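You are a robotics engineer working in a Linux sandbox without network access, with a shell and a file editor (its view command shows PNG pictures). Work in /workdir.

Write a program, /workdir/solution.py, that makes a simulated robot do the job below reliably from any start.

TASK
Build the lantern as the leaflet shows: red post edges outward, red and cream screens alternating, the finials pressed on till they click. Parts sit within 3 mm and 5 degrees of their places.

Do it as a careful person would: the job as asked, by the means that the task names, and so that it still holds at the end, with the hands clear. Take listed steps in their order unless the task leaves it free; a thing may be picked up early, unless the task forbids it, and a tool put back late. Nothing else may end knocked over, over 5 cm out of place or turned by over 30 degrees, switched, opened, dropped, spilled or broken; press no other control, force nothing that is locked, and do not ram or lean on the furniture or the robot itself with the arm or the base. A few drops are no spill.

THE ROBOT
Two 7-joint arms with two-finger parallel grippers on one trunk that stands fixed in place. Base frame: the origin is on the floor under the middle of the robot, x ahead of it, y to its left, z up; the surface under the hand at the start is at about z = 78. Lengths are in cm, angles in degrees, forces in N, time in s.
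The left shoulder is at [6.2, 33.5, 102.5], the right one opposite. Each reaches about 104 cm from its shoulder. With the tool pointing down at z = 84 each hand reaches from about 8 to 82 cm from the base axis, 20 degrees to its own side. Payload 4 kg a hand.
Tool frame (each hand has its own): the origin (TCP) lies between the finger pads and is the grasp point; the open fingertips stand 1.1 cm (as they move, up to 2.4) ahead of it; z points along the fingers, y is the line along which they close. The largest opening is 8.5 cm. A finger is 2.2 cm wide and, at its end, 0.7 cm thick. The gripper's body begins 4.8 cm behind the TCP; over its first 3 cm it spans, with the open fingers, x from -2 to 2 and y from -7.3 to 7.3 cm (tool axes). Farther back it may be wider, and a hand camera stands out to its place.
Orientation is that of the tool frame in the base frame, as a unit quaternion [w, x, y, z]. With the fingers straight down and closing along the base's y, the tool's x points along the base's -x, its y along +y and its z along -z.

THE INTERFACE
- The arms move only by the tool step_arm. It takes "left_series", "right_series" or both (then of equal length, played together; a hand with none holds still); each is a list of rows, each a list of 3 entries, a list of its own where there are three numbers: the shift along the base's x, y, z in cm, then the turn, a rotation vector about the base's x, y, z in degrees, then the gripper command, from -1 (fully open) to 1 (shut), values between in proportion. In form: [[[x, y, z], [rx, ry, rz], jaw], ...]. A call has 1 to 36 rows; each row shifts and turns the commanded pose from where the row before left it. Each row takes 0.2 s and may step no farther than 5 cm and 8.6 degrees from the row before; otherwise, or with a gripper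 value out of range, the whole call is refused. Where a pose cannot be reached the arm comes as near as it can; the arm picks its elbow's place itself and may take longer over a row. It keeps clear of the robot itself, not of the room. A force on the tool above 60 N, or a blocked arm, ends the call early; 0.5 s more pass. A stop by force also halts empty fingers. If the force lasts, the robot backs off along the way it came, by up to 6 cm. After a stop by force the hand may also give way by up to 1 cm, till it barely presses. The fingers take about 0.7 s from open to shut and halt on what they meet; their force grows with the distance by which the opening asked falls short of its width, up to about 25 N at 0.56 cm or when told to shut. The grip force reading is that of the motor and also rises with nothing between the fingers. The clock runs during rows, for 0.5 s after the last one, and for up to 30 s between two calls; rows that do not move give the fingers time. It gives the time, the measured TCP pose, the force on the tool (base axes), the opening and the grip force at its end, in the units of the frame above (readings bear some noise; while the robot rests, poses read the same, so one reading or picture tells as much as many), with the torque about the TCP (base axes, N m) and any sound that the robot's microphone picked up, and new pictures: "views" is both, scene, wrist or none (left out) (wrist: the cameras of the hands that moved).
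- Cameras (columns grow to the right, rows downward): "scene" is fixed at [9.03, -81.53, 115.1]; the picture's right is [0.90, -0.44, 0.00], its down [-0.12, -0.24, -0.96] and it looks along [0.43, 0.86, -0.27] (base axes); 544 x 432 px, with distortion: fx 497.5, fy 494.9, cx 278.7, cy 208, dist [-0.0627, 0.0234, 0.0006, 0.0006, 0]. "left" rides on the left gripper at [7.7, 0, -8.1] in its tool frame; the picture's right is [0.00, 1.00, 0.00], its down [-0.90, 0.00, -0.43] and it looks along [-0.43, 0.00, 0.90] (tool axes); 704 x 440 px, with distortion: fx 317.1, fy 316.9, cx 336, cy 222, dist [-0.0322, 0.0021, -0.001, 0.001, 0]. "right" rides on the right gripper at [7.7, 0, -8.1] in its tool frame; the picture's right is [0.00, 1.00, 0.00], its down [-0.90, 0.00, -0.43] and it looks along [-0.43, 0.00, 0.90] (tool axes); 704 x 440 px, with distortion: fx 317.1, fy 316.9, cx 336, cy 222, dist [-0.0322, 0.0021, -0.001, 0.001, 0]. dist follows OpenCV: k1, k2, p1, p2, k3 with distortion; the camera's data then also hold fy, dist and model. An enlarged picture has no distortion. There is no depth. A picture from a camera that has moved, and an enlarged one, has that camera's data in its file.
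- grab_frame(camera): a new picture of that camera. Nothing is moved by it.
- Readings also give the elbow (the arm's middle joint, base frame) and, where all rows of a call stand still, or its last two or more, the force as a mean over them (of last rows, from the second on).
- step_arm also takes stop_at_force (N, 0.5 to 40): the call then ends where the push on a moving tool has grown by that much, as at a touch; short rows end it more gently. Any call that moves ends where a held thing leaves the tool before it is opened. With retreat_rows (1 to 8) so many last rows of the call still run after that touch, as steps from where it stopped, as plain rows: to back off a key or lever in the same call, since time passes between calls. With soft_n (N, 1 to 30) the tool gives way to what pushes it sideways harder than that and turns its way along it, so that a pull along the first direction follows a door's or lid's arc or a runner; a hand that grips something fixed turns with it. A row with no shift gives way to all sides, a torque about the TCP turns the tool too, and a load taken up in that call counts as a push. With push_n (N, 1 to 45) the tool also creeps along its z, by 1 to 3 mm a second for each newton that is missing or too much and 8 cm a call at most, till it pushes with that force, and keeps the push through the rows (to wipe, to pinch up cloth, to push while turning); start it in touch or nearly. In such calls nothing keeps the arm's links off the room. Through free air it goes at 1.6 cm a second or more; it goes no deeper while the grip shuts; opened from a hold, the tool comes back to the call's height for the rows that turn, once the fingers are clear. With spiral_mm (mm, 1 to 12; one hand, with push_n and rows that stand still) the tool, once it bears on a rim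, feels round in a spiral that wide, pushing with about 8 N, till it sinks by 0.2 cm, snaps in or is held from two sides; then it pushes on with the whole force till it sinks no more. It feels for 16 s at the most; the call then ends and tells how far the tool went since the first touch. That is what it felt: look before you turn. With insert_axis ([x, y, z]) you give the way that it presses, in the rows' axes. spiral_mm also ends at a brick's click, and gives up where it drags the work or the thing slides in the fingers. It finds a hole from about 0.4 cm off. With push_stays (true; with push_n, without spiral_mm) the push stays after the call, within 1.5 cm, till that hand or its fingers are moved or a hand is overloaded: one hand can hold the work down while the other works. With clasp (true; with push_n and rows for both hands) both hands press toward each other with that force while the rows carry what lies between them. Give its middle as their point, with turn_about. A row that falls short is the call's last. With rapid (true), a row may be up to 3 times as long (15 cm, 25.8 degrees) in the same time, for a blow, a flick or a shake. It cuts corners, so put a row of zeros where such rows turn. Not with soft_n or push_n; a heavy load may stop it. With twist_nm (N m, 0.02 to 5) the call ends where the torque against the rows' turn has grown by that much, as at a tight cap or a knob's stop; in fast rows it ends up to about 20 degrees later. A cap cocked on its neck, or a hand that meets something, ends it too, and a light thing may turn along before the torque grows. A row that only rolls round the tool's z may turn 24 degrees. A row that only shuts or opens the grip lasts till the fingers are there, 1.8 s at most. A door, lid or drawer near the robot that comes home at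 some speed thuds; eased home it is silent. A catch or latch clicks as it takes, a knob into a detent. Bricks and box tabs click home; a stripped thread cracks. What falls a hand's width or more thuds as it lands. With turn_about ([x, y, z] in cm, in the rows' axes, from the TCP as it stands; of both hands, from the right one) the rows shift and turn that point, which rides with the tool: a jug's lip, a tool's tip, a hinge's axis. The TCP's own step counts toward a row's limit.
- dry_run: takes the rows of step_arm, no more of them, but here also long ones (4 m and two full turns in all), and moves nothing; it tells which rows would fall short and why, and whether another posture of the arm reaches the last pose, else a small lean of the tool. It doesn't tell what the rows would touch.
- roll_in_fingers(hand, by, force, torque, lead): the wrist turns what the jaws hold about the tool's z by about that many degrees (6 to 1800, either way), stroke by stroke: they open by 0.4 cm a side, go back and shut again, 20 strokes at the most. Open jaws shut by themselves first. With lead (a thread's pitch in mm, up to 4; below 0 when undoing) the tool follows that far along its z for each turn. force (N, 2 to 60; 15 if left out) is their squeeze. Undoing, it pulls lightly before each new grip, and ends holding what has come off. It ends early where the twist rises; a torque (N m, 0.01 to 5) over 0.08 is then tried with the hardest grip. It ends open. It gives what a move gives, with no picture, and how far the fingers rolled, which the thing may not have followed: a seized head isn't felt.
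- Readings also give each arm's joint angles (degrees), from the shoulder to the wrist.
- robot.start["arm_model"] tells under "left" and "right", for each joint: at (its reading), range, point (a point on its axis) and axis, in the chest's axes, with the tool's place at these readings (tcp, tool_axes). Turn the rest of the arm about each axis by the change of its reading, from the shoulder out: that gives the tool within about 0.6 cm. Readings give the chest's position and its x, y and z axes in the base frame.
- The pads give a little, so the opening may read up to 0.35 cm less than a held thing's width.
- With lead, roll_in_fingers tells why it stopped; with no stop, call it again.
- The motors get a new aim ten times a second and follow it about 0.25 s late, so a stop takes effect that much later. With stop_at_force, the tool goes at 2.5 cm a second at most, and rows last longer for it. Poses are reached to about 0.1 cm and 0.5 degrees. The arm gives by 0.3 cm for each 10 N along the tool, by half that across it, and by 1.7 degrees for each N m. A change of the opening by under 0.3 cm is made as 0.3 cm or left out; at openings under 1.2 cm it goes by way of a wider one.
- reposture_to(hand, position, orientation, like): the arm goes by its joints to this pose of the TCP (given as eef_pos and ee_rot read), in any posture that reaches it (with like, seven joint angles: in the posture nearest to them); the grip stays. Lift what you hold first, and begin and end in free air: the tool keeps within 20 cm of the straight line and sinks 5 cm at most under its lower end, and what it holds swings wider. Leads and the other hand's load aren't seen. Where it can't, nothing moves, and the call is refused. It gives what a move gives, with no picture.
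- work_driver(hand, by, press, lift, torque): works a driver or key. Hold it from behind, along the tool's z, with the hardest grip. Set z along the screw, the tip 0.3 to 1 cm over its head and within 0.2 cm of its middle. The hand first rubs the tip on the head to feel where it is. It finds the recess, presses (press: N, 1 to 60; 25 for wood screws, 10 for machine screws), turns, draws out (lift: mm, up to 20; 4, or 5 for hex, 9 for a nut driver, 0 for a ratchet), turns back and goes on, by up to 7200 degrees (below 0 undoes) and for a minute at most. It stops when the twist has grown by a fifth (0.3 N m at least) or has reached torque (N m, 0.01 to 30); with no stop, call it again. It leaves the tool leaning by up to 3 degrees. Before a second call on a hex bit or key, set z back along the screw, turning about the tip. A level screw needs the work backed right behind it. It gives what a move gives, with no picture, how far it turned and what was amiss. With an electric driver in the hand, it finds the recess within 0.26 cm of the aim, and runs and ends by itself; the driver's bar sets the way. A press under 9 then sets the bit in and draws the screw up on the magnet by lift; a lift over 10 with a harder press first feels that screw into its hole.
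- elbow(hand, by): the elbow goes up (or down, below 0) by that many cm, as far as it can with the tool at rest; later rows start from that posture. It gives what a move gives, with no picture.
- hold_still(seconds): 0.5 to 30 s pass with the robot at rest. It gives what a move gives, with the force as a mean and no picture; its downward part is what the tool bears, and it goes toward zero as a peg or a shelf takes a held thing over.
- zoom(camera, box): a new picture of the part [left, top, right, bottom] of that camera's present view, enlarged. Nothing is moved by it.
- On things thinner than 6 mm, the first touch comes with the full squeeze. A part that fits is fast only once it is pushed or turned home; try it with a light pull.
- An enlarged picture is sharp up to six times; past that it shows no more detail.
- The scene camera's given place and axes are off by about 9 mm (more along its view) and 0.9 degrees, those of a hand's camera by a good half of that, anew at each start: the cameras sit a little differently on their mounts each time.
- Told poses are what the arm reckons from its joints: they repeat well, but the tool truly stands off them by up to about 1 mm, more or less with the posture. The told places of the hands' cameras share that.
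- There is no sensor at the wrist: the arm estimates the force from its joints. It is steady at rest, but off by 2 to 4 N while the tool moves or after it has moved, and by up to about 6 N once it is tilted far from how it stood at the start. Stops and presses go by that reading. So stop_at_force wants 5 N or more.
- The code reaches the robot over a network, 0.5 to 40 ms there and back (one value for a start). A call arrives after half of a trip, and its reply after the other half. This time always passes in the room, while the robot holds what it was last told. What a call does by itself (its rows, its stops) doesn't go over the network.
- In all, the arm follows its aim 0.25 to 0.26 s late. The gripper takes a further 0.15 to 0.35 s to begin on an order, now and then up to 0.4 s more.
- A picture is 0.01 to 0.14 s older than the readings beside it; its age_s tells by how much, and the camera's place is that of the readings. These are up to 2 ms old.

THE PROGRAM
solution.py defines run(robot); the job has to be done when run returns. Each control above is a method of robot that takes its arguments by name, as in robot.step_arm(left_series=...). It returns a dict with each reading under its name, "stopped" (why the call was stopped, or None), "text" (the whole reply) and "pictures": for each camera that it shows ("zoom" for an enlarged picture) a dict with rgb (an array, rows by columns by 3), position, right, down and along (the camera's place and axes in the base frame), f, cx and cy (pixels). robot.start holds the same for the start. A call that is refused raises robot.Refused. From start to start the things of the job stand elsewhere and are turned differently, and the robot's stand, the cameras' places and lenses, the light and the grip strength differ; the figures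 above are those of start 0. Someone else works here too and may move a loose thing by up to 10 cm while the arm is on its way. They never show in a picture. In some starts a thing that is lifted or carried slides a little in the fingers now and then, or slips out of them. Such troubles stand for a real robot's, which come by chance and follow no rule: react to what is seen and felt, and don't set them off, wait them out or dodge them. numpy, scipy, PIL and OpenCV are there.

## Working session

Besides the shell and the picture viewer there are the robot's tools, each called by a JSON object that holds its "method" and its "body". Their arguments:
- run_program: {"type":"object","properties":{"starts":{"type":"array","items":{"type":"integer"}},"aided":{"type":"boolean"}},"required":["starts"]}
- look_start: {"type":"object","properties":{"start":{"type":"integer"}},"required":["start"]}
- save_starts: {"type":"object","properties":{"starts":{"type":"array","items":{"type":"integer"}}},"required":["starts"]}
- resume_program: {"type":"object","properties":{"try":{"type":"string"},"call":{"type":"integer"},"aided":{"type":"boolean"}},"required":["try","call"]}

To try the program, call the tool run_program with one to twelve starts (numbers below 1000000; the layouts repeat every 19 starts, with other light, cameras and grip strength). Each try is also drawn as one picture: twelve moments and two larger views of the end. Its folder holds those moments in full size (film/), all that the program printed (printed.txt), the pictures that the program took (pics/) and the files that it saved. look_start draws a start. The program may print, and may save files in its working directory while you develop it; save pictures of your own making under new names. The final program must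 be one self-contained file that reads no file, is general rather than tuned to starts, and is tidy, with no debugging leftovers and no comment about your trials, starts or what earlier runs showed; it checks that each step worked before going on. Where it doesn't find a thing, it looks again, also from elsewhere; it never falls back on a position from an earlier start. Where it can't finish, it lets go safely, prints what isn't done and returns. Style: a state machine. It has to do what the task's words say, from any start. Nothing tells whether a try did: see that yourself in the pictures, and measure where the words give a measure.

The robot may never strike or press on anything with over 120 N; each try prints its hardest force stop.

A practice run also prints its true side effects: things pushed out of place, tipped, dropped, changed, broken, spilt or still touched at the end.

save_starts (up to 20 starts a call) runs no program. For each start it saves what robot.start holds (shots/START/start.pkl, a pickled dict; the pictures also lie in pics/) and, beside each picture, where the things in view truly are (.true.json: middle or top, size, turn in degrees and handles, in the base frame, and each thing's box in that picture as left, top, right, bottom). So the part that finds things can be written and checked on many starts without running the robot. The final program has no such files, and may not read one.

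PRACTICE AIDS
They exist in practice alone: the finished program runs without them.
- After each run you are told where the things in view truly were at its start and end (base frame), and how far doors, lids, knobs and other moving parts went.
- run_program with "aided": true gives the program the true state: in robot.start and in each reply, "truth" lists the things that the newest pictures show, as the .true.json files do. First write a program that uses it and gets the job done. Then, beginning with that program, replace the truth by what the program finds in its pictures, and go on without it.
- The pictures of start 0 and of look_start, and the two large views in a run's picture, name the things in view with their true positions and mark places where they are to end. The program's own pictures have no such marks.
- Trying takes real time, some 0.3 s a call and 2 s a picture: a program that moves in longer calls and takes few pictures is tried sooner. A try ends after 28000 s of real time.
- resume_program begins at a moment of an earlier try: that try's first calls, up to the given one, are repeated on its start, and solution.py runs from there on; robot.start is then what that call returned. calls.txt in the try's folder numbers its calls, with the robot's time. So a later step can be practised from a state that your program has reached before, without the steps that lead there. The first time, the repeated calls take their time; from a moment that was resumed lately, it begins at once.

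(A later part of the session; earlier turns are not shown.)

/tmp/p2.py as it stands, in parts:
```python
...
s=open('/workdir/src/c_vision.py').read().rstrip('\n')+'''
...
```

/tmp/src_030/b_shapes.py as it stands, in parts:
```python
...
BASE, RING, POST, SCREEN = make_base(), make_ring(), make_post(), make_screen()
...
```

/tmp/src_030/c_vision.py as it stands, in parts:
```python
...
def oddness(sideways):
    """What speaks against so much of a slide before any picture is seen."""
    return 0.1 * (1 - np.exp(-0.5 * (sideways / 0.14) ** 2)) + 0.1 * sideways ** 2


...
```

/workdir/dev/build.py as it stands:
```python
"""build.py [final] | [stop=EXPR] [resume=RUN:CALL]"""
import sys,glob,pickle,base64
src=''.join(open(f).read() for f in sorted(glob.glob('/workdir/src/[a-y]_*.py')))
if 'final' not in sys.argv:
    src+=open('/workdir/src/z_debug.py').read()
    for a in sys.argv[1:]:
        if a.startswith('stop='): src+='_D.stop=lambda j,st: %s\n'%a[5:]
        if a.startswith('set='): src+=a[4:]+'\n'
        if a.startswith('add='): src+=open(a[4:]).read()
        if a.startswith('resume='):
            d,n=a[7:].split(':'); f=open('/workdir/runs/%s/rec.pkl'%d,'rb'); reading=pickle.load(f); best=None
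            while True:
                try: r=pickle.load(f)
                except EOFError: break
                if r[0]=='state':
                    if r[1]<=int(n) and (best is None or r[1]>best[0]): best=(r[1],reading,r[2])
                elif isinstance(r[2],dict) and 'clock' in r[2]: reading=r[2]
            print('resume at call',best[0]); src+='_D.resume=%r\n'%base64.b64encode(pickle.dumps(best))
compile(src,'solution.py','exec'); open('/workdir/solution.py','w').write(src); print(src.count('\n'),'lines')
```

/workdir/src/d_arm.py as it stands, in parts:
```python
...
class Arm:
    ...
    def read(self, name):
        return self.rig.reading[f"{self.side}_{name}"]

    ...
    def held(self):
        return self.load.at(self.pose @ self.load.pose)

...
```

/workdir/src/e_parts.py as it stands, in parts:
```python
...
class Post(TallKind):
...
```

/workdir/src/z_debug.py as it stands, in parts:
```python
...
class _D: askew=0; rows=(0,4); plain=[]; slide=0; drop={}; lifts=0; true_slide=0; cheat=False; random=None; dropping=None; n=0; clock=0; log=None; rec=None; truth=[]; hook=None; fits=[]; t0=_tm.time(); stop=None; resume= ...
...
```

```bash
cd /workdir; grep -n "^==\|SETBACK\|MISS" runs/032_start101/log.txt | cut -c1-190 | head -48; python3 dev/build.py resume=031_start105:226 "set=Job.missed=[]"; grep -n "^==\|SETBACK\|MISS" runs/031_start105/log.txt | cut -c1-150 | sed -n 30,90p
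```

```text
1:== RECOVER #179 t0 real210 post@120 
2:== NEXT #179 t0 real210 post@120 
3:== CHOOSE #179 t0 real210 post@120 
40:== TAKE #199 t318 real278 post@120 POST [42.96 27.03 80.51] az-91 ln0.1 ERR[-0.04 -0.05  0.06] tyaw-90.0 ttilt0 tool [42.96 27.14 90.33] fingers [-0.  0. -1.] cost 0.0 direct True
50:== CARRY #207 t351 real298 post@120 
53:== ALIGN #210 t361 real306 post@120 
61:== INSERT #214 t361 real311 post@120 
73:== CHECK #221 t373 real322 post@120 
76:== NEXT #222 t373 real323 post@120 
77:== CHOOSE #222 t373 real323 post@180 
78:== TAKE #222 t373 real323 post@180 POST [44.25 15.9  81.96] az-134 ln0.2 ERR[-0.08  0.1   0.11] tyaw-133.0 ttilt0 tool [44.31 16.01 91.78] fingers [ 0. -0. -1.] cost 0.0 direct True
88:== CARRY #230 t388 real335 post@180 
90:== ALIGN #232 t392 real340 post@180 
97:== INSERT #235 t392 real343 post@180 
109:== CHECK #242 t405 real356 post@180 
112:== NEXT #243 t405 real357 post@180 
113:== CHOOSE #243 t405 real357 red screen@30 
115:== TAKE #245 t412 real361 red screen@30 SCREEN [ 55.7  -39.93  78.83] az-1 ln0.2 ERR[0.02 0.07 0.03] tyaw-92.0 ttilt0 tool [ 55.73 -39.93  88.03] fingers [-0. -0. -1.] cost 0.0 direct Tr
125:== CARRY #253 t426 real371 red screen@30 
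127:== ALIGN #255 t431 real375 red screen@30 
135:== INSERT #259 t431 real381 red screen@30 
147:== CHECK #266 t450 real403 red screen@30 
150:== NEXT #267 t450 real404 red screen@30 
151:== CHOOSE #267 t450 real404 red screen@150 
152:== TAKE #267 t450 real404 red screen@150 SCREEN [ 51.45 -29.45  78.84] az-2 ln0.2 ERR[-0.03  0.04  0.04] tyaw-92.0 ttilt0 tool [ 51.48 -29.46  88.04] fingers [-0.  0. -1.] cost 0.0 direc
162:== CARRY #275 t462 real413 red screen@150 
164:== ALIGN #277 t467 real417 red screen@150 
171:== INSERT #280 t467 real421 red screen@150 
183:== CHECK #287 t487 real440 red screen@150 
186:== NEXT #288 t487 real441 red screen@150 
187:== CHOOSE #288 t487 real441 red screen@-90 
188:== TAKE #288 t487 real441 red screen@-90 SCREEN [ 46.75 -39.72  78.84] az-1 ln0.1 ERR[ 0.04 -0.02  0.04] tyaw-92.0 ttilt0 tool [ 46.73 -39.72  88.04] fingers [ 0.  0. -1.] cost 0.0 direc
198:== CARRY #296 t499 real451 red screen@-90 
200:== ALIGN #298 t504 real456 red screen@-90 
207:== INSERT #301 t504 real459 red screen@-90 
220:== CHECK #309 t525 real479 red screen@-90 
223:== NEXT #310 t525 real480 red screen@-90 
224:== CHOOSE #310 t525 real480 cream screen@90 
225:== TAKE #310 t525 real480 cream screen@90 SCREEN [ 46.99 -29.35  78.84] az-2 ln0.2 ERR[-0.02 -0.05  0.04] tyaw-92.0 ttilt0 tool [ 46.97 -29.35  88.05] fingers [ 0. -0. -1.] cost 0.0 dire
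235:== CARRY #318 t538 real489 cream screen@90 
237:== ALIGN #320 t542 real493 cream screen@90 
244:== INSERT #323 t542 real497 cream screen@90 
257:== CHECK #331 t563 real517 cream screen@90 
260:== NEXT #332 t563 real518 cream screen@90 
261:== CHOOSE #332 t563 real518 cream screen@-30 
262:== TAKE #332 t563 real518 cream screen@-30 SCREEN [ 51.21 -39.82  78.83] az-1 ln0.0 ERR[0.01 0.08 0.03] tyaw-92.0 ttilt0 tool [ 51.21 -39.82  88.04] fingers [-0.  0. -1.] cost 0.0 direct
272:== CARRY #340 t576 real529 cream screen@-30 
274:== ALIGN #342 t580 real533 cream screen@-30 
resume at call 226
3011 lines
224:== INSERT #140 t219 real371 post@60 
237:== CHECK #148 t232 real388 post@60 
240:== NEXT #149 t232 real390 post@60 
241:== CHOOSE #149 t232 real390 post@-120 
242:== TAKE #149 t232 real390 post@-120 POST [70.   26.94 80.51] az-90 ln0.0 ERR[ 0.   -0.02  0.06] tyaw-90.0 ttilt0 tool [70.   27.08 90.32] fingers 
252:== CARRY #157 t246 real404 post@-120 
254:== ALIGN #159 t252 real411 post@-120 
261:== INSERT #162 t252 real415 post@-120 
273:== CHECK #169 t265 real428 post@-120 
276:== NEXT #170 t265 real430 post@-120 
277:== CHOOSE #170 t265 real430 post@120 
278:== TAKE #170 t265 real430 post@120 POST [69.96 19.99 80.51] az-90 ln0.0 ERR[-0.04  0.02  0.06] tyaw-90.0 ttilt0 tool [69.96 20.12 90.33] fingers [
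288:== CARRY #178 t277 real444 post@120 
290:!! SETBACK the part slipped out of the fingers
291:== RECOVER #180 t281 real448 post@120 
292:== NEXT #180 t281 real448 post@120 
293:== CHOOSE #180 t281 real448 post@120 
327:== TAKE #200 t321 real516 post@120 POST [63.51 17.95 81.32] az121 ln88.8 ERR[0.04 0.07 0.15] tyaw31.0 ttilt90 tool [61.86 20.64 83.52] fingers [-0
333:!! SETBACK the post lies otherwise than it seemed
334:== RECOVER #204 t339 real533 post@120 
335:== NEXT #204 t339 real533 post@120 
336:== CHOOSE #204 t339 real533 post@120 
337:== TAKE #204 t339 real533 post@120 POST [63.53 17.93 81.49] az121 ln89.2 ERR[0.05 0.05 0.09] tyaw31.0 ttilt90 tool [61.74 20.56 83.24] fingers [-0
347:== HANDOVER #212 t353 real548 post@120 
360:== CARRY #226 t378 real584 post@120 
363:== ALIGN #230 t384 real593 post@120 
371:== INSERT #234 t384 real599 post@120 
378:      withdraw [] MISS 1 sunk 0.00 falls {np.float64(0.01): np.float64(0.0), np.float64(1.51): 0.1}
379:== CARRY #238 t393 real610 post@120 
381:== ALIGN #240 t396 real613 post@120 
388:== INSERT #243 t396 real618 post@120 
395:      withdraw [] MISS 2 sunk 0.01 falls {np.float64(0.01): np.float64(0.0), np.float64(1.51): 0.1}
396:== CARRY #247 t405 real631 post@120 
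398:== ALIGN #249 t407 real634 post@120 
405:== INSERT #252 t407 real639 post@120 
412:      withdraw [] MISS 3 sunk 0.01 falls {np.float64(0.01): np.float64(0.0), np.float64(1.51): 0.1}
413:== CARRY #256 t417 real653 post@120 
415:== ALIGN #258 t419 real657 post@120 
422:== INSERT #261 t419 real660 post@120 
429:      withdraw [] MISS 4 sunk 0.01 falls {np.float64(0.02): np.float64(0.0), np.float64(1.52): 0.1}
430:== CARRY #265 t428 real672 post@120 
432:== ALIGN #267 t431 real675 post@120 
439:== INSERT #270 t431 real680 post@120 
446:      withdraw [] MISS 5 sunk 0.02 falls {np.float64(-0.0): np.float64(0.0), np.float64(1.5): 0.1}
447:== CARRY #274 t440 real693 post@120 
449:== ALIGN #276 t442 real697 post@120 
456:== INSERT #279 t442 real701 post@120 
463:      withdraw [] MISS 6 sunk -0.00 falls {np.float64(-0.0): np.float64(0.0), np.float64(1.5): 0.1}
464:== CARRY #283 t452 real714 post@120 
466:== ALIGN #285 t454 real717 post@120 
473:== INSERT #288 t454 real721 post@120 
480:      withdraw [] MISS 7 sunk -0.00 falls {np.float64(0.03): np.float64(0.0), np.float64(1.53): 0.1}
481:== CARRY #292 t464 real734 post@120 
483:== ALIGN #294 t466 real738 post@120 
490:== INSERT #297 t466 real743 post@120 
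497:      withdraw [] MISS 8 sunk 0.03 falls {np.float64(-0.02): np.float64(0.0), np.float64(1.48): 0.1}
498:== CARRY #301 t475 real755 post@120 
500:== ALIGN #303 t478 real758 post@120 
507:== INSERT #306 t478 real761 post@120 
514:      withdraw [] MISS 9 sunk -0.02 falls {np.float64(0.02): np.float64(0.0), np.float64(1.52): 0.1}
515:== CARRY #310 t487 real772 post@120 
```

View /workdir/runs/032_start101/film.png

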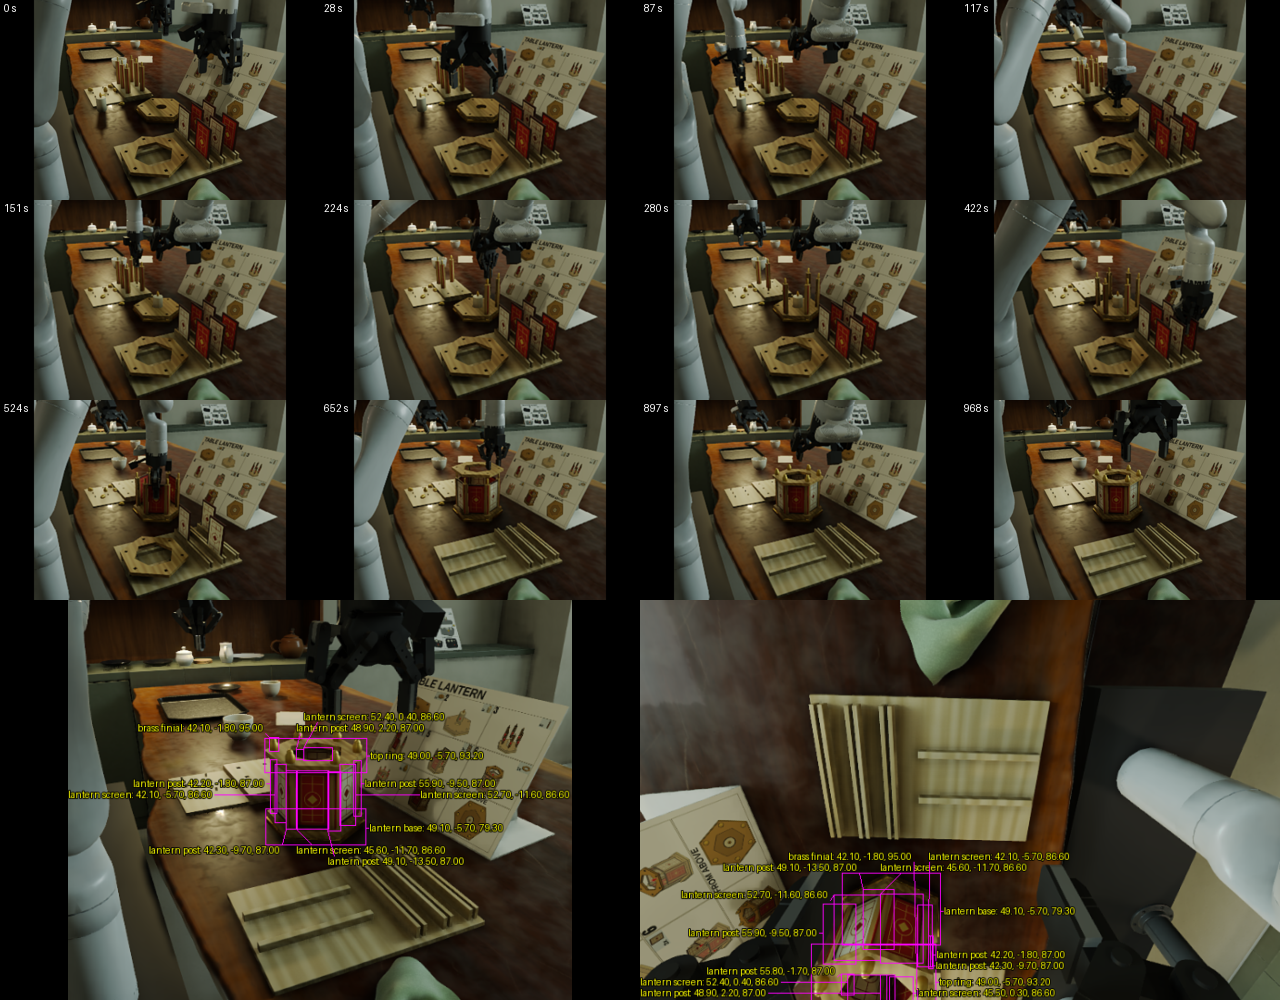

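```bash
cd /workdir; sed -n 222,275p src/e_parts.py; sed -n 1,135p src/g_plan.py
```

```text
            return [Fit(part.at(part.pose.spun(yaw)), views, (0.15, 0.15, 0.03, 0.3, 0.3, 2), others)
                    for yaw in (0, 180)]
        slack = [*scale * vec(0.15, 0.15, 0.35, 1.2, 1.2), 10]
        frames = [(part.pose @ self.centre @ Pose(R=turn([flip, 0, 0]))).spun(roll)
                  for flip in (0, 180) for roll in range(0, 360, 30)]
        return [Fit(part.at(frame @ self.centre.inv()), views, slack, others, frame)
                for frame in frames if frame.lean < 155]

    def merit(self, fitted):
        part, shares = fitted.thing, []
        line = part.pose @ np.linspace([0.7, 0, 1], [0.7, 0, POST_BODY - 0.5], 30)
        for view in fitted.views:
            colours = view.colours(line + 0.12 * unit(view.eye - line), [*fitted.others, part])
            shares += list(colours[:, 0] > 2 * colours[:, 1] + 15)
        return fitted.score + 0.5 * (np.mean(shares) if len(shares) > 8 else 0.3)

    def focus(self, part):
        return part.pose @ [0, 0, POST_BODY - 0.5], 7.0

    def grasps(self, part):
        grasps = both_ways(vec(-0.13, 0, POST_BODY - self.sag), -Z, X, 1.73, 1.6, sag=self.sag)
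        if part.pose.lean > 25:
            down, body = -unit(part.pose.R[2] * [1, 1, 0]), POST.prisms[0].corners
            across = body @ np.cross(down, Z)
            tip = (across.min() + across.max()) / 2 * np.cross(down, Z) + ((body @ down).max() - 0.4) * down
            places = [(along, -1, abs(along - 3.2) / 2) for along in (3.2, 1.6, 4.6)]
            places += [(along, end, 12) for along in (6.5, 8.7, 10.9) for end in (-1, 1)]      # only to move it
            for (along, end, cost), (spare, tight) in itertools.product(places, ((1.4, 0), (0.6, 3))):
                grasps += self.by_the_side(tip + along * Z, down, np.ptp(across), spare, cost + tight, end)
        for grasp in grasps:
            grasp.narrowest = 1.73
        return grasps

    @staticmethod
    def likeness(plan, wood):
        """Narrow dark streaks on yellow wood: whichever way up it lies, its red edge or a groove shows so."""
        light, _, yellow = tint(cv2.morphologyEx(plan.rgb, cv2.MORPH_CLOSE, disc(1 / plan.cell)), wood)
        darker = light - tint(plan.rgb, wood)[0]
        return ramp(darker, 0.12, 0.4) * ramp(yellow, 0, 0.15) * ramp(light, -1.3, -0.9) * plan.valid

    def fallen(self, views, wood, middle, others):
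        """First guesses at the posts that lie round the middle."""
        plans = [Plan(view, TABLE_Z + 2, *area_round(middle, 35), 0.15, others) for view in views]
        lines = find_lines([(plan, self.likeness(plan, wood)) for plan in plans], POST_BODY)
        return [Thing(POST, pose.raised(-0.7) @ self.centre.inv()) for merit, pose in lines[:4] if merit > 0.25]


class Screen(TallKind):
    name, shape, hand = "screen", SCREEN, "right"
    entry, hover, height, symmetry, close_up = POST_BODY, POST_BODY + PIN + 5.5, SCREEN_HEIGHT, 180, 12.0
    sag, gate, approach, home, stand_back = 5.0, 5.7, PIN + 0.9, 1.0, 1.2
    ledges, centre = (POST_BODY, POST_BODY + PIN), Pose([0, 0, SCREEN_HEIGHT / 2])
    astray, leaning = [Pose(shift * Y) for shift in (0, -1.5, 1.5, -3, 3)], (0.3, 0.8, 0.8, 2, 8, 3)
    upended = centre @ Pose(R=turn([180, 0, 0])) @ centre.inv()
# ------------------------------------------------------------------------- choosing poses

BARRED = 100.0          # the cost of what cannot be done
LAY_PLACES = [(x, y) for x in (-18, -14.5, -11) for y in (-8.3, -5.2, 14.5)] + [(-14.5, 1), (-14.5, 6), (-6, 15)]


def effort(arm, *series):
    """For each index, the cost of the hardest of the series' poses."""
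    strain = np.max([arm.strain(poses) for poses in series], axis=0)
    return strain ** 2 + BARRED * (strain > 1)


def crowding(gaps, least, ample):
    return 2 * ramp(gaps, ample, least) + BARRED * (gaps < least)


def vantage(arm, point, distance, obstacles, tilts=(-25, -12), yaws=range(0, 360, 20)):
    """An easy pose from which the camera shows the point and what lies round it."""
    poses = [arm.within_reach(arm.facing(point, distance, yaw, tilt)) for yaw in yaws for tilt in tilts]
    costs = effort(arm, poses) + crowding(clearance(arm.balls(), poses, obstacles), 1.0, 3.0)
    around = patch(point, 6, point[2] + 2)
    costs += [arm.pose.angle_to(pose) / 150 + 2 * (1 - arm.sees(pose, around, [])) for pose in poses]
    return poses[costs.argmin()] if costs.min() < BARRED else None


def lookout(arm, place, obstacles):
    """A pose beside the lantern from which the camera sees it nearly from the side."""
    poses = [arm.facing(place + 11 * UP, distance, -yaw * arm.sign, tilt)
             for distance, yaw, tilt in itertools.product((43, 47, 39), (75, 85, 65, 95, 50), (40, 30))]
    costs = effort(arm, poses) + crowding(clearance(arm.balls(OPEN), poses, obstacles), 1.0, 3.0)
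    return poses[np.argmin(costs + np.linspace(0, 0.3, len(poses)))]


def taking_cost(arm, part, grasp, obstacles, least=0.06):
    kind, pick = KIND_OF[part.shape], part.pose @ grasp.tool
    way = [pick] + [arm.within_reach(pick.backed(back)) for back in (1.2, kind.gate, STAND_OFF)]
    cost = grasp.cost + effort(arm, [pick], way[-1:])[0]
    if cost >= BARRED:
        return cost
    closing = np.vstack([hand_balls(grasp.gap), hand_balls(grasp.width)])
    tight = min(clearance(closing, [pick], obstacles)[0],
                clearance(hand_balls(grasp.gap), way, [*obstacles, part]).min())
    roomy = clearance(hand_balls(grasp.gap), [pose.raised(0.5) for pose in way], obstacles).min()
    hidden = 1 - arm.sees(way[-1], patch(kind.focus(part)[0], 0.6, kind.focus(part)[0][2]), obstacles)
    return cost + BARRED * (tight < least) + 2 * ramp(roomy, 0.6, 0) + 3 * hidden


def placings(arm, kind, goal, load, gap, obstacles):
    """The tool's poses that put a part held in that way at the goal, and their costs."""
    poses = [goal.spun(yaw) @ load.inv() for yaw in range(0, 360, kind.symmetry)]
    low = [pose.raised(max(kind.release, 0)) for pose in poses]
    gaps = np.minimum(*(clearance(hand_balls(gap), each, obstacles)
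                        for each in (low, [pose.backed(kind.gate) for pose in low])))
    return poses, effort(arm, poses, [pose.raised(kind.hover - kind.sag) for pose in poses]) + crowding(gaps, 0.05, 0.5)


def best_take(arm, parts, obstacles, goal=None, detour=6.0):
    """The cost, part and grasp of the easiest take, for setting the part at the goal if one is
    given; detour is the cost of having to lay it down and take it again."""
    options = [(detour if goal and not grasp.direct else 0, part, grasp)
               for part in parts for grasp in KIND_OF[part.shape].grasps(part)]
    best = (BARRED, None, None)
    for cost, part, grasp in sorted(options, key=lambda option: option[0] + option[2].cost):
        if cost + grasp.cost >= best[0]:
            break
        others = [other for other in obstacles if other is not part]
        cost += taking_cost(arm, part, grasp, others)
        if goal and grasp.direct and cost < best[0]:
            cost += placings(arm, KIND_OF[part.shape], goal, grasp.tool.inv(), grasp.gap, others)[1].min()
        if cost < best[0]:
            best = (cost, part, grasp)
    return best


def meeting(giver, taker, goal, obstacles):
    """Where the giver should hold out its part, and the grasp in which the taker can set it at the goal."""
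    choices = itertools.product((98, 104, 110), (36, 44, 52), (-14, 0, 14), (-30, 0, 30), (45, 30, 60))
    poses = [Pose([x, y, z], tool_axes(yaw - 90 * giver.sign, tilt)) for z, x, y, yaw, tilt in choices]
    parts = [giver.load.at(pose @ giver.load.pose) for pose in poses]
    costs = effort(giver, poses) + crowding(clearance(giver.balls(), poses, obstacles), 2.0, 4.0)
    costs += np.linspace(0, 0.3, len(poses))
    best = (BARRED, None, None)
    for grasp in KIND_OF[giver.load.shape].grasps(giver.load.at(goal))[:2]:
        picks = [part.pose @ grasp.tool for part in parts]
        both = costs + effort(taker, picks, [pick.backed(STAND_OFF) for pick in picks])
        both += placings(taker, KIND_OF[giver.load.shape], goal, grasp.tool.inv(), grasp.gap, obstacles)[1].min()
        for k in np.argsort(both)[:12]:
            cost = both[k] + taking_cost(taker, parts[k], grasp, obstacles + giver.bulk(poses[k]), least=0.4)
            best = (cost, poses[k], grasp) if cost < best[0] else best
    return best[1:]


def lay_place(arm, grasp, was, bench, obstacles, later):
    """Where to put the round part in the hand down, so that it is easy to take among the later obstacles."""
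    kind, lying, best = KIND_OF[was.shape], was.lying, (BARRED, None)
    for place, direction in itertools.product(LAY_PLACES, range(0, 360, 45)):
        centre = bench.trays["left"].pose @ [*place, 0]
        centre[2] = bench.floor_at(centre) + (kind.radius if lying else kind.waist)
        part = kind.resting(centre, direction if lying else None)
        part = part if lying else part.at(part.pose.spun(direction))
        if norm(part.middle - was.middle) < 2 or clearance(part.balls, [Pose(0.5 * UP)], [*obstacles, *later])[0] < 0.4:
            continue
        cost = taking_cost(arm, part, grasp, obstacles)
        if cost < best[0]:
            cost += min(taking_cost(arm, part, each, later) for each in kind.grasps(part) if each.direct)
        if cost < best[0]:
            best = (cost, part)
    return best[1]


def clear_place(arm, grasp, was, bench, obstacles):
    """The nearest place on the table where the fallen post in the hand is easy to take by its foot."""
    level = was.pose.turned(swing(was.pose.axis, was.pose.axis * [1, 1, 0]), was.middle)
    level = level.raised(TABLE_Z - was.at(level).corners[:, 2].min())
    moves = itertools.product(range(-24, 25, 3), range(-24, 25, 3), range(-90, 91, 30))
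    for x, y, yaw in sorted(moves, key=lambda move: norm(move * vec(1, 1, 0.1)))[1:]:
        part = was.at(level.turned(turn([0, 0, yaw]), was.middle).shifted(vec(x, y, 0)))
        on_table = (bench.trays["left"].pose.inv() @ part.corners)[:, 0].min() > POST_BOARD[0, 0] + 2
        if on_table and all(thing.distance(part.balls[:, :3]).min() > 2.2 for thing in obstacles):
            if taking_cost(arm, part, grasp, obstacles) < grasp.cost + 3 and best_take(arm, [part], obstacles)[0] < 3:
                return part
    return None


def base_place(bench, arms):
    """The nearest pose of the base in which both arms reach all of the lantern."""
    def overreach(point):
        return max(norm((point - arms[side].shoulder)[:2]) - most for side, most in (("left", 58.5), ("right", 55.0)))

    base = bench.base
    if overreach(base.pose.p) <= 0:
        return base.pose
    edge = (bench.trays["left"].pose @ [POST_BOARD[0, 0], POST_BOARD[0, 1], 0])[0]
    poses = [base.pose.shifted(vec(x, y, 0)) for x in np.arange(0, -30, -0.5) for y in np.arange(-10, 10.1, 0.5)]
    poses = [pose for pose in poses if overreach(pose.p) < -1.2 and pose.p[0] > edge + 2]
```

```bash
cd /workdir; sed -n 365,412p src/d_arm.py; grep -n "def slide_merits" -A28 src/*.py | cut -d- -f3- | head -50
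cat > dev/add_top.py <<'EOF'
_grasps=Post.grasps
def _only_top(self,part):
    import sys
    g=_grasps(self,part); f=sys._getframe(1); names=[]
    while f: names.append(f.f_code.co_name); f=f.f_back
    if part.lying and 'choose' in names and _D.job.seat.relays==0: g=[x for x in g if x.cost>=12]
    return g
Post.grasps=_only_top
_merits=slide_merits
def slide_merits(held,blurs,others,pads,steps):
    m=_merits(held,blurs,others,pads,steps)
    if held.shape is POST and sum(s.filled for s in _D.job.bench.seats)==1:
        k=np.argmax(m); m=m+0.0; j=np.argmin(np.abs(steps[:,0]-steps[k,0]-0.35)+np.abs(steps[:,1:]-steps[k,1:]).sum(1)); m[j]=m[k]+0.12+oddness(steps[j:j+1,0])[0]
    return m
EOF
python3 dev/build.py add=dev/add_top.py "set=_D.drop={'post':[3]}" "set=_D.rows=(2,7)" "stop=j.seat is not None and j.seat.kind is SCREENS"
```

```text
        high = np.clip(size * whole.scale(point), whole.size[1] / 6, whole.size[1])
        half = whole.size * high / whole.size[1] / 2
        centre = np.clip(whole.project(point), half, whole.size - half)
        left, top, right, bottom = box = [int(value) for value in np.r_[centre - half, centre + half]]
        picture = self.rig.call("zoom", camera=self.side, box=box)["pictures"]["zoom"]
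        return self.view_of({**picture, "rgb": exposed_like(picture["rgb"], whole.rgb[top:bottom, left:right])})

    def see_load(self, taken, views, aside, others, falls, missed):
        """Measures how the part has slid in the fingers since it was taken; gives its fall.

        The hand's own views show a slide sideways; a fall is judged only with views from aside.
        Those also help with a screen, which its own camera sees on edge.  A place of its foot
        that has led to a miss has to show better than the others.
        """
        closing = self.pose.R[:, 1]
        level = unit(np.cross(UP, closing))
        pads = Pose(self.pose @ [0, 0, fingertip(self.width) - 1],
                    np.column_stack([level, closing, np.cross(level, closing)]))
        held, others = taken.at(self.pose @ taken.pose), [*others, Thing(fingers_shape(self.width), self.pose)]
        blurs = {**dict.fromkeys(views, 0.06), **dict.fromkeys(aside, 0.13)}
        if aside:
            held, fall = find_slip(held, blurs, others, pads, falls, self.grasp.sag)
        else:
            fall = min(falls, key=falls.get)
            held = held.at(held.pose.shifted(fall * pads.axis))
        if fall < 0.7 and held.shape is not SCREEN:
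            blurs = dict.fromkeys(views, 0.06)
        steps = slides(np.arange(-0.95, 0.96, 0.05))
        apart = steps[:, :1] - [(self.pose @ foot - held.pose.p) @ level for foot in missed]
        doubts = oddness(steps[:, 0]) + np.minimum(0.08 * np.exp(-0.5 * (apart / 0.15) ** 2).sum(1), 0.3)
        step = steps[np.argmax(slide_merits(held, blurs, others, pads, steps) - doubts)]
        held = fit(held.at(held.pose.nudged(step, pads)), views, (0.015, 0.05, 0.015, 0.2, 0.05, 0.5), others, pads)[0]
        steps = slides(np.arange(-0.12, 0.125, 0.01))
        merits = slide_merits(held, dict.fromkeys(views, 0.025), others, pads, steps)
        self.load = held.at(self.pose.inv() @ held.pose.nudged(steps[np.argmax(merits - 3 * steps[:, 0] ** 2)], pads))
        return fall

    def sees(self, pose, points, others):
        """The share of the points that the camera would show from that pose of the tool."""
        eye, blocks = pose @ self.lens, [Thing(fingers_shape(self.width if self.load else self.gap), pose), *others]
        if self.load:
            blocks.append(self.load.at(pose @ self.load.pose))
        seen = unit(points - eye) @ (pose.R @ self.gaze) > math.cos(math.radians(32))
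        for thing in blocks:
            seen &= ~thing.hides(points, eye, 0.1 if thing not in others else -0.05)
        return seen.mean()

    def facing(self, point, distance, yaw, tilt):
src/c_vision.py:224:def slide_merits(thing, blurs, others, pads, steps):
    """How well the views, each good to its blur, show a held part after each of the steps.

    Only edges that such steps shift count, strong ones most, and each view has about the same
    say however few of them it shows.
    """
    merits = np.zeros(len(steps))
    reach = 0.3 + np.abs(steps).max(0)[:3] @ [1, 0, 0.5]
    for trace in traces_of(thing, list(blurs), others, reach):
        jacobian = trace.jacobian(pads.R, pads.p)
        telling, misleading = norm(jacobian[:, [0, 2]]) / trace.scale, jacobian[:, 1] / trace.scale
        weights = np.minimum(2 * telling, 1) ** 2 * telling ** 2 / (telling ** 2 + 0.1 * misleading ** 2 + 1e-9)
        some = np.flatnonzero(weights > 0.05)
        some = some[::1 + len(some) // 120]
        if len(some):
            blur = max(1.0, blurs[trace.view] * trace.scale)
            bell = -0.5 * (np.arange(-int(2.5 * blur), int(2.5 * blur) + 1) / blur) ** 2
            strength = (trace.peaks * trace.contrast ** 2 / (9 + trace.contrast ** 2))[some]
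            ridge = np.exp(ndimage.grey_dilation(np.log(strength + 1e-4), structure=bell[None],
                                                 mode="constant", cval=-9))
            columns = np.clip(np.rint(jacobian[some] @ steps.T).astype(int) + trace.half, 0, 2 * trace.half)
            merits += weights[some] @ np.take_along_axis(ridge, columns, 1) / (weights[some].sum() + 3)
    return merits


def find_slip(thing, blurs, others, pads, falls, deepest):
    """Where a held part has slid to, and how far down that is.

    falls are the likely ones, each with what speaks against it.  Any other fall has to show
3026 lines
```

```bash
cd /workdir; python3 - <<'EOF'
s=open('dev/add_top.py').read()
s=s.replace("    if held.shape is POST and sum(","    import sys\n    if sys._getframe(1).f_code.co_name=='see_load' and steps[:,0].max()>0.5 and held.shape is POST and sum(")
s=s.replace("k=np.argmax(m); m=m+0.0; j=np.argmin(np.abs(steps[:,0]-steps[k,0]-0.35)+np.abs(steps[:,1:]-steps[k,1:]).sum(1)); m[j]=m[k]+0.12+oddness(steps[j:j+1,0])[0]","o=oddness(steps[:,0]); k=np.argmax(m-o); m=m+0.0; j=np.argmin(np.abs(steps[:,0]-steps[k,0]-0.3)); m[j]=m[k]-o[k]+0.12+o[j]")
open('dev/add_top.py','w').write(s)
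EOF
grep -n "^def slides" -A8 src/*.py; grep -n "^def oddness" -A6 src/*.py
python3 dev/build.py add=dev/add_top.py "set=_D.drop={'post':[3]}" "set=_D.rows=(2,7)" "stop=j.seat is not None and j.seat.kind is SCREENS"
```

```text
src/c_vision.py:214:def slides(sideways, down=(0,)):
src/c_vision.py-215-    """A grid of ways in which a part may slide between the pads, as steps in the pads' frame."""
src/c_vision.py-216-    return np.array([(x, 0, z, 0, 0, 0) for x in sideways for z in down], float)
src/c_vision.py-217-
src/c_vision.py-218-
src/c_vision.py-219-def oddness(sideways):
src/c_vision.py-220-    """What speaks against so much of a slide before any picture is seen."""
src/c_vision.py-221-    return 0.1 * (1 - np.exp(-0.5 * (sideways / 0.14) ** 2)) + 0.1 * sideways ** 2
src/c_vision.py-222-
src/c_vision.py:219:def oddness(sideways):
src/c_vision.py-220-    """What speaks against so much of a slide before any picture is seen."""
src/c_vision.py-221-    return 0.1 * (1 - np.exp(-0.5 * (sideways / 0.14) ** 2)) + 0.1 * sideways ** 2
src/c_vision.py-222-
src/c_vision.py-223-
src/c_vision.py-224-def slide_merits(thing, blurs, others, pads, steps):
src/c_vision.py-225-    """How well the views, each good to its blur, show a held part after each of the steps.
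3027 lines
```

{"method": "run_program", "body": {"starts": [96,98,100,101,103,105], "aided": true}}

```text
start 96: the program ran to its end; ended at 486 s after 295 calls; force stops 0; side effects: none; picture: runs/033_start96/film.png
truly, at the start (base frame, cm): lantern base middle [52.5, -8.2, 79.3], turned 178.0 degrees; battery candle middle [37.8, 14.6, 82.8], turned -31.0 degrees; top ring middle [45.1, -33.3, 80.5], turned -93.0 degrees; lantern post middle [56.3, 28.2, 86.7], turned -100.0 degrees; lantern screen middle [57.3, -39.3, 84.7], turned -93.0 degrees; lantern post middle [55.1, 21.3, 86.7], turned -100.0 degrees; lantern screen middle [57.9, -28.9, 84.7], turned -93.0 degrees; lantern post middle [53.9, 14.4, 86.7], turned -100.0 degrees; lantern screen middle [62.4, -29.1, 84.7], turned -93.0 degrees; lantern post middle [63.2, 27.0, 86.7], turned -100.0 degrees; lantern screen middle [61.8, -39.5, 84.7], turned -93.0 degrees; lantern post middle [62.0, 20.1, 86.7], turned -100.0 degrees; lantern screen middle [66.3, -39.8, 84.7], turned -93.0 degrees; lantern post middle [60.8, 13.2, 86.7], turned -100.0 degrees; lantern screen middle [66.9, -29.4, 84.7], turned -93.0 degrees; brass finial middle [51.3, 26.9, 79.7], turned -92.0 degrees
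truly, at the end (base frame, cm): lantern base middle [50.1, -5.2, 79.3], turned 178.0 degrees; battery candle middle [50.1, -5.1, 83.2], turned -123.0 degrees; top ring middle [45.1, -33.3, 80.5], turned -93.0 degrees; lantern post middle [45.9, -11.9, 87.0], turned -122.0 degrees; lantern screen middle [57.3, -39.3, 84.7], turned -93.0 degrees; lantern post middle [53.7, -12.2, 87.0], turned -62.0 degrees; lantern screen middle [57.9, -28.9, 84.7], turned -93.0 degrees; lantern post middle [54.3, 1.4, 87.0], turned 58.0 degrees; lantern screen middle [62.4, -29.1, 84.7], turned -93.0 degrees; lantern post middle [46.4, 1.7, 87.0], turned 118.0 degrees; lantern screen middle [61.8, -39.5, 84.7], turned -93.0 degrees; lantern post middle [57.9, -5.5, 87.0], turned -2.0 degrees; lantern screen middle [66.3, -39.8, 84.7], turned -93.0 degrees; lantern post middle [42.2, -4.9, 87.0], turned 177.0 degrees; lantern screen middle [66.9, -29.4, 84.7], turned -93.0 degrees; brass finial middle [51.3, 26.9, 79.7], turned -92.0 degrees
carry: the part slipped out of the fingers
take: the post lies otherwise than it seemed
not done: red screen not in place, red screen not in place, red screen not in place, cream screen not in place, cream screen not in place, cream screen not in place, ring not in place, finial not in place, finial not in place, finial not in place, finial not in place, finial not in place, finial not in place

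start 98: the program ran to its end; ended at 425 s after 278 calls; force stops 0; side effects: none; picture: runs/033_start98/film.png
truly, at the start (base frame, cm): lantern base middle [51.7, -0.9, 79.3], turned -95.0 degrees; battery candle middle [41.9, 21.9, 82.8], turned 146.0 degrees; top ring middle [40.1, -29.2, 80.5], turned -88.0 degrees; lantern post middle [48.0, 32.1, 86.7], turned -90.0 degrees; lantern screen middle [52.8, -33.9, 84.7], turned -88.0 degrees; lantern post middle [48.0, 25.1, 86.7], turned -90.0 degrees; lantern screen middle [52.4, -23.5, 84.7], turned -88.0 degrees; lantern post middle [48.0, 18.1, 86.7], turned -90.0 degrees; lantern screen middle [56.9, -23.3, 84.7], turned -88.0 degrees; lantern post middle [55.0, 32.1, 86.7], turned -90.0 degrees; lantern screen middle [57.3, -33.7, 84.7], turned -88.0 degrees; lantern post middle [55.0, 25.1, 86.7], turned -90.0 degrees; lantern screen middle [61.8, -33.6, 84.7], turned -88.0 degrees; lantern post middle [55.0, 18.1, 86.7], turned -90.0 degrees; lantern screen middle [61.4, -23.2, 84.7], turned -88.0 degrees; brass finial middle [33.8, 31.6, 79.7], turned -128.0 degrees
truly, at the end (base frame, cm): lantern base middle [50.5, -1.5, 79.3], turned -95.0 degrees; battery candle middle [50.5, -1.4, 83.2], turned -129.0 degrees; top ring middle [40.1, -29.2, 80.5], turned -88.0 degrees; lantern post middle [44.0, 3.0, 87.0], turned 145.0 degrees; lantern screen middle [52.8, -33.9, 84.7], turned -88.0 degrees; lantern post middle [49.8, -9.4, 87.0], turned -94.0 degrees; lantern screen middle [52.4, -23.5, 84.7], turned -88.0 degrees; lantern post middle [43.3, -4.9, 87.0], turned -154.0 degrees; lantern screen middle [56.9, -23.3, 84.7], turned -88.0 degrees; lantern post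 middle [51.1, 6.3, 87.0], turned 86.0 degrees; lantern screen middle [57.3, -33.7, 84.7], turned -88.0 degrees; lantern post middle [56.9, -6.0, 87.0], turned -34.0 degrees; lantern screen middle [61.8, -33.6, 84.7], turned -88.0 degrees; lantern post middle [57.6, 1.8, 87.0], turned 25.0 degrees; lantern screen middle [61.4, -23.2, 84.7], turned -88.0 degrees; brass finial middle [33.8, 31.6, 79.7], turned -128.0 degrees
carry: the part slipped out of the fingers
not done: red screen not in place, red screen not in place, red screen not in place, cream screen not in place, cream screen not in place, cream screen not in place, ring not in place, finial not in place, finial not in place, finial not in place, finial not in place, finial not in place, finial not in place

start 100: the program ran to its end; ended at 570 s after 316 calls; force stops 0; side effects: none; picture: runs/033_start100/film.png
truly, at the start (base frame, cm): lantern base middle [44.8, -2.2, 79.3], turned -83.0 degrees; battery candle middle [35.7, 17.4, 82.8], turned 38.0 degrees; top ring middle [39.7, -28.1, 80.5], turned -85.0 degrees; lantern post middle [48.0, 32.1, 86.7], turned -90.0 degrees; lantern screen middle [52.6, -32.2, 84.7], turned -85.0 degrees; lantern post middle [48.0, 25.1, 86.7], turned -90.0 degrees; lantern screen middle [51.7, -21.8, 84.7], turned -85.0 degrees; lantern post middle [48.0, 18.1, 86.7], turned -90.0 degrees; lantern screen middle [56.2, -21.4, 84.7], turned -85.0 degrees; lantern post middle [55.0, 32.1, 86.7], turned -90.0 degrees; lantern screen middle [57.1, -31.8, 84.7], turned -85.0 degrees; lantern post middle [55.0, 25.1, 86.7], turned -90.0 degrees; lantern screen middle [61.6, -31.4, 84.7], turned -85.0 degrees; lantern post middle [55.0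, 18.1, 86.7], turned -90.0 degrees; lantern screen middle [60.6, -21.0, 84.7], turned -85.0 degrees; brass finial middle [43.3, 35.4, 79.7], turned -49.0 degrees
truly, at the end (base frame, cm): lantern base middle [44.8, -2.2, 79.3], turned -83.0 degrees; battery candle middle [44.7, -2.2, 83.2], turned 45.0 degrees; top ring middle [39.7, -28.1, 80.5], turned -85.0 degrees; lantern post middle [37.6, 1.0, 87.0], turned 157.0 degrees; lantern screen middle [52.6, -32.2, 84.7], turned -85.0 degrees; lantern post middle [45.8, -10.0, 87.0], turned -83.0 degrees; lantern screen middle [51.7, -21.8, 84.7], turned -85.0 degrees; lantern post middle [38.5, -6.9, 87.0], turned -143.0 degrees; lantern screen middle [56.2, -21.4, 84.7], turned -85.0 degrees; lantern post middle [52.0, -5.3, 87.0], turned -24.0 degrees; lantern screen middle [57.1, -31.8, 84.7], turned -85.0 degrees; lantern post middle [51.2, 2.5, 87.0], turned 36.0 degrees; lantern screen middle [61.6, -31.4, 84.7], turned -85.0 degrees; lantern post middle [44.0, 5.6, 87.0], turned 97.0 degrees; lantern screen middle [60.6, -21.0, 84.7], turned -85.0 degrees; brass finial middle [43.3, 35.4, 79.7], turned -49.0 degrees
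carry: the part slipped out of the fingers
take: the post is not where it was
not done: red screen not in place, red screen not in place, red screen not in place, cream screen not in place, cream screen not in place, cream screen not in place, ring not in place, finial not in place, finial not in place, finial not in place, finial not in place, finial not in place, finial not in place

start 101: the program ran to its end; ended at 813 s after 413 calls; force stops 0; side effects: none; picture: runs/033_start101/film.png
truly, at the start (base frame, cm): lantern base middle [50.1, -6.9, 79.3], turned -89.0 degrees; battery candle middle [28.9, 5.6, 82.0], turned -28.0 degrees; top ring middle [34.4, -34.2, 80.5], turned -92.0 degrees; lantern post middle [43.0, 27.2, 86.7], turned -90.0 degrees; lantern screen middle [46.7, -39.7, 84.7], turned -92.0 degrees; lantern post middle [43.0, 20.2, 86.7], turned -90.0 degrees; lantern screen middle [47.0, -29.3, 84.7], turned -92.0 degrees; lantern post middle [43.0, 13.2, 86.7], turned -90.0 degrees; lantern screen middle [51.5, -29.5, 84.7], turned -92.0 degrees; lantern post middle [50.0, 27.2, 86.7], turned -90.0 degrees; lantern screen middle [51.2, -39.9, 84.7], turned -92.0 degrees; lantern post middle [50.0, 20.2, 86.7], turned -90.0 degrees; lantern screen middle [55.7, -40.0, 84.7], turned -92.0 degrees; lantern post middle [50.0, 13.2, 86.7], turned -90.0 degrees; lantern screen middle [56.0, -29.6, 84.7], turned -92.0 degrees; brass finial middle [38.6, 27.1, 79.7], turned 40.0 degrees
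truly, at the end (base frame, cm): lantern base middle [49.0, -5.7, 79.3], turned -90.0 degrees; battery candle middle [49.1, -5.8, 83.2], turned -117.0 degrees; top ring middle [34.4, -34.2, 80.5], turned -92.0 degrees; lantern post middle [49.0, 2.2, 87.0], turned 90.0 degrees; lantern screen middle [46.7, -39.7, 84.7], turned -92.0 degrees; lantern post middle [49.1, -13.5, 87.0], turned -90.0 degrees; lantern screen middle [47.0, -29.3, 84.7], turned -92.0 degrees; lantern post middle [42.2, -1.8, 87.0], turned 150.0 degrees; lantern screen middle [51.5, -29.5, 84.7], turned -92.0 degrees; lantern post middle [55.8, -1.7, 87.0], turned 30.0 degrees; lantern screen middle [51.2, -39.9, 84.7], turned -92.0 degrees; lantern post middle [55.9, -9.6, 87.0], turned -29.0 degrees; lantern screen middle [55.7, -40.0, 84.7], turned -92.0 degrees; lantern post middle [42.2, -9.6, 87.0], turned -149.0 degrees; lantern screen middle [56.0, -29.6, 84.7], turned -92.0 degrees; brass finial middle [38.6, 27.1, 79.7], turned 40.0 degrees
carry: the part slipped out of the fingers
take: the post is not where it was
not done: red screen not in place, red screen not in place, red screen not in place, cream screen not in place, cream screen not in place, cream screen not in place, ring not in place, finial not in place, finial not in place, finial not in place, finial not in place, finial not in place, finial not in place

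start 103: the program ran to its end; ended at 409 s after 259 calls; force stops 0; side effects: none; picture: runs/033_start103/film.png
truly, at the start (base frame, cm): lantern base middle [55.0, -1.8, 79.3], turned 16.0 degrees; battery candle middle [44.7, 20.0, 82.8], turned -166.0 degrees; top ring middle [44.4, -28.1, 80.5], turned -87.0 degrees; lantern post middle [53.0, 32.2, 86.7], turned -90.0 degrees; lantern screen middle [57.1, -32.7, 84.7], turned -87.0 degrees; lantern post middle [53.0, 25.2, 86.7], turned -90.0 degrees; lantern screen middle [56.6, -22.3, 84.7], turned -87.0 degrees; lantern post middle [53.0, 18.2, 86.7], turned -90.0 degrees; lantern screen middle [61.1, -22.1, 84.7], turned -87.0 degrees; lantern post middle [60.0, 32.2, 86.7], turned -90.0 degrees; lantern screen middle [61.6, -32.5, 84.7], turned -87.0 degrees; lantern post middle [60.0, 25.2, 86.7], turned -90.0 degrees; lantern screen middle [66.1, -32.3, 84.7], turned -87.0 degrees; lantern post middle [60.0, 18.2, 86.7], turned -90.0 degrees; lantern screen middle [65.6, -21.9, 84.7], turned -87.0 degrees; brass finial middle [39.0, 33.5, 80.0], turned -90.0 degrees
truly, at the end (base frame, cm): lantern base middle [51.3, -2.3, 79.3], turned 15.0 degrees; battery candle middle [51.3, -2.2, 83.2], turned 74.0 degrees; top ring middle [44.4, -28.1, 80.5], turned -87.0 degrees; lantern post middle [45.8, 3.3, 87.0], turned 135.0 degrees; lantern screen middle [57.1, -32.7, 84.7], turned -87.0 degrees; lantern post middle [56.9, -7.9, 87.0], turned -45.0 degrees; lantern screen middle [56.6, -22.3, 84.7], turned -87.0 degrees; lantern post middle [49.3, -9.9, 87.0], turned -105.0 degrees; lantern screen middle [61.1, -22.1, 84.7], turned -87.0 degrees; lantern post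 middle [43.7, -4.3, 87.0], turned -165.0 degrees; lantern screen middle [61.6, -32.5, 84.7], turned -87.0 degrees; lantern post middle [58.9, -0.3, 87.0], turned 15.0 degrees; lantern screen middle [66.1, -32.3, 84.7], turned -87.0 degrees; lantern post middle [53.3, 5.3, 87.0], turned 75.0 degrees; lantern screen middle [65.6, -21.9, 84.7], turned -87.0 degrees; brass finial middle [39.0, 33.5, 80.0], turned -90.0 degrees
carry: the part slipped out of the fingers
not done: red screen not in place, red screen not in place, red screen not in place, cream screen not in place, cream screen not in place, cream screen not in place, ring not in place, finial not in place, finial not in place, finial not in place, finial not in place, finial not in place, finial not in place

start 105: the program ran to its end; ended at 726 s after 443 calls; force stops 0; side effects: none; picture: runs/033_start105/film.png
truly, at the start (base frame, cm): lantern base middle [68.2, -6.7, 79.3], turned 108.0 degrees; battery candle middle [52.8, 3.0, 80.0], turned 1.0 degrees; top ring middle [54.0, -32.1, 80.5], turned -93.0 degrees; lantern post middle [63.0, 27.1, 86.7], turned -90.0 degrees; lantern screen middle [66.2, -38.0, 84.7], turned -93.0 degrees; lantern post middle [63.0, 20.1, 86.7], turned -90.0 degrees; lantern screen middle [66.8, -27.6, 84.7], turned -93.0 degrees; lantern post middle [63.0, 13.1, 86.7], turned -90.0 degrees; lantern screen middle [71.3, -27.8, 84.7], turned -93.0 degrees; lantern post middle [70.0, 27.1, 86.7], turned -90.0 degrees; lantern screen middle [70.7, -38.2, 84.7], turned -93.0 degrees; lantern post middle [70.0, 20.1, 86.7], turned -90.0 degrees; lantern screen middle [75.2, -38.4, 84.7], turned -93.0 degrees; lantern post middle [70.0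, 13.1, 86.7], turned -90.0 degrees; lantern screen middle [75.8, -28.0, 84.7], turned -93.0 degrees; brass finial middle [58.4, 27.9, 79.7], turned 1.0 degrees
truly, at the end (base frame, cm): lantern base middle [51.6, -3.5, 79.3], turned 105.0 degrees; battery candle middle [51.7, -3.5, 83.2], turned -161.0 degrees; top ring middle [54.0, -32.1, 80.5], turned -93.0 degrees; lantern post middle [59.2, -5.6, 87.0], turned -15.0 degrees; lantern screen middle [66.2, -38.0, 84.7], turned -93.0 degrees; lantern post middle [57.2, 2.0, 87.0], turned 45.0 degrees; lantern screen middle [66.8, -27.6, 84.7], turned -93.0 degrees; lantern post middle [53.6, -11.1, 87.0], turned -75.0 degrees; lantern screen middle [71.3, -27.8, 84.7], turned -93.0 degrees; lantern post middle [46.1, -9.0, 87.0], turned -135.0 degrees; lantern screen middle [70.7, -38.2, 84.7], turned -93.0 degrees; lantern post middle [44.1, -1.5, 87.0], turned 165.0 degrees; lantern screen middle [75.2, -38.4, 84.7], turned -93.0 degrees; lantern post middle [49.6, 4.1, 87.0], turned 105.0 degrees; lantern screen middle [75.8, -28.0, 84.7], turned -93.0 degrees; brass finial middle [50.8, 30.8, 79.7], turned 34.0 degrees
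carry: the part slipped out of the fingers
carry: the part slipped out of the fingers
take: the post lies otherwise than it seemed
not done: red screen not in place, red screen not in place, red screen not in place, cream screen not in place, cream screen not in place, cream screen not in place, ring not in place, finial not in place, finial not in place, finial not in place, finial not in place, finial not in place, finial not in place
```

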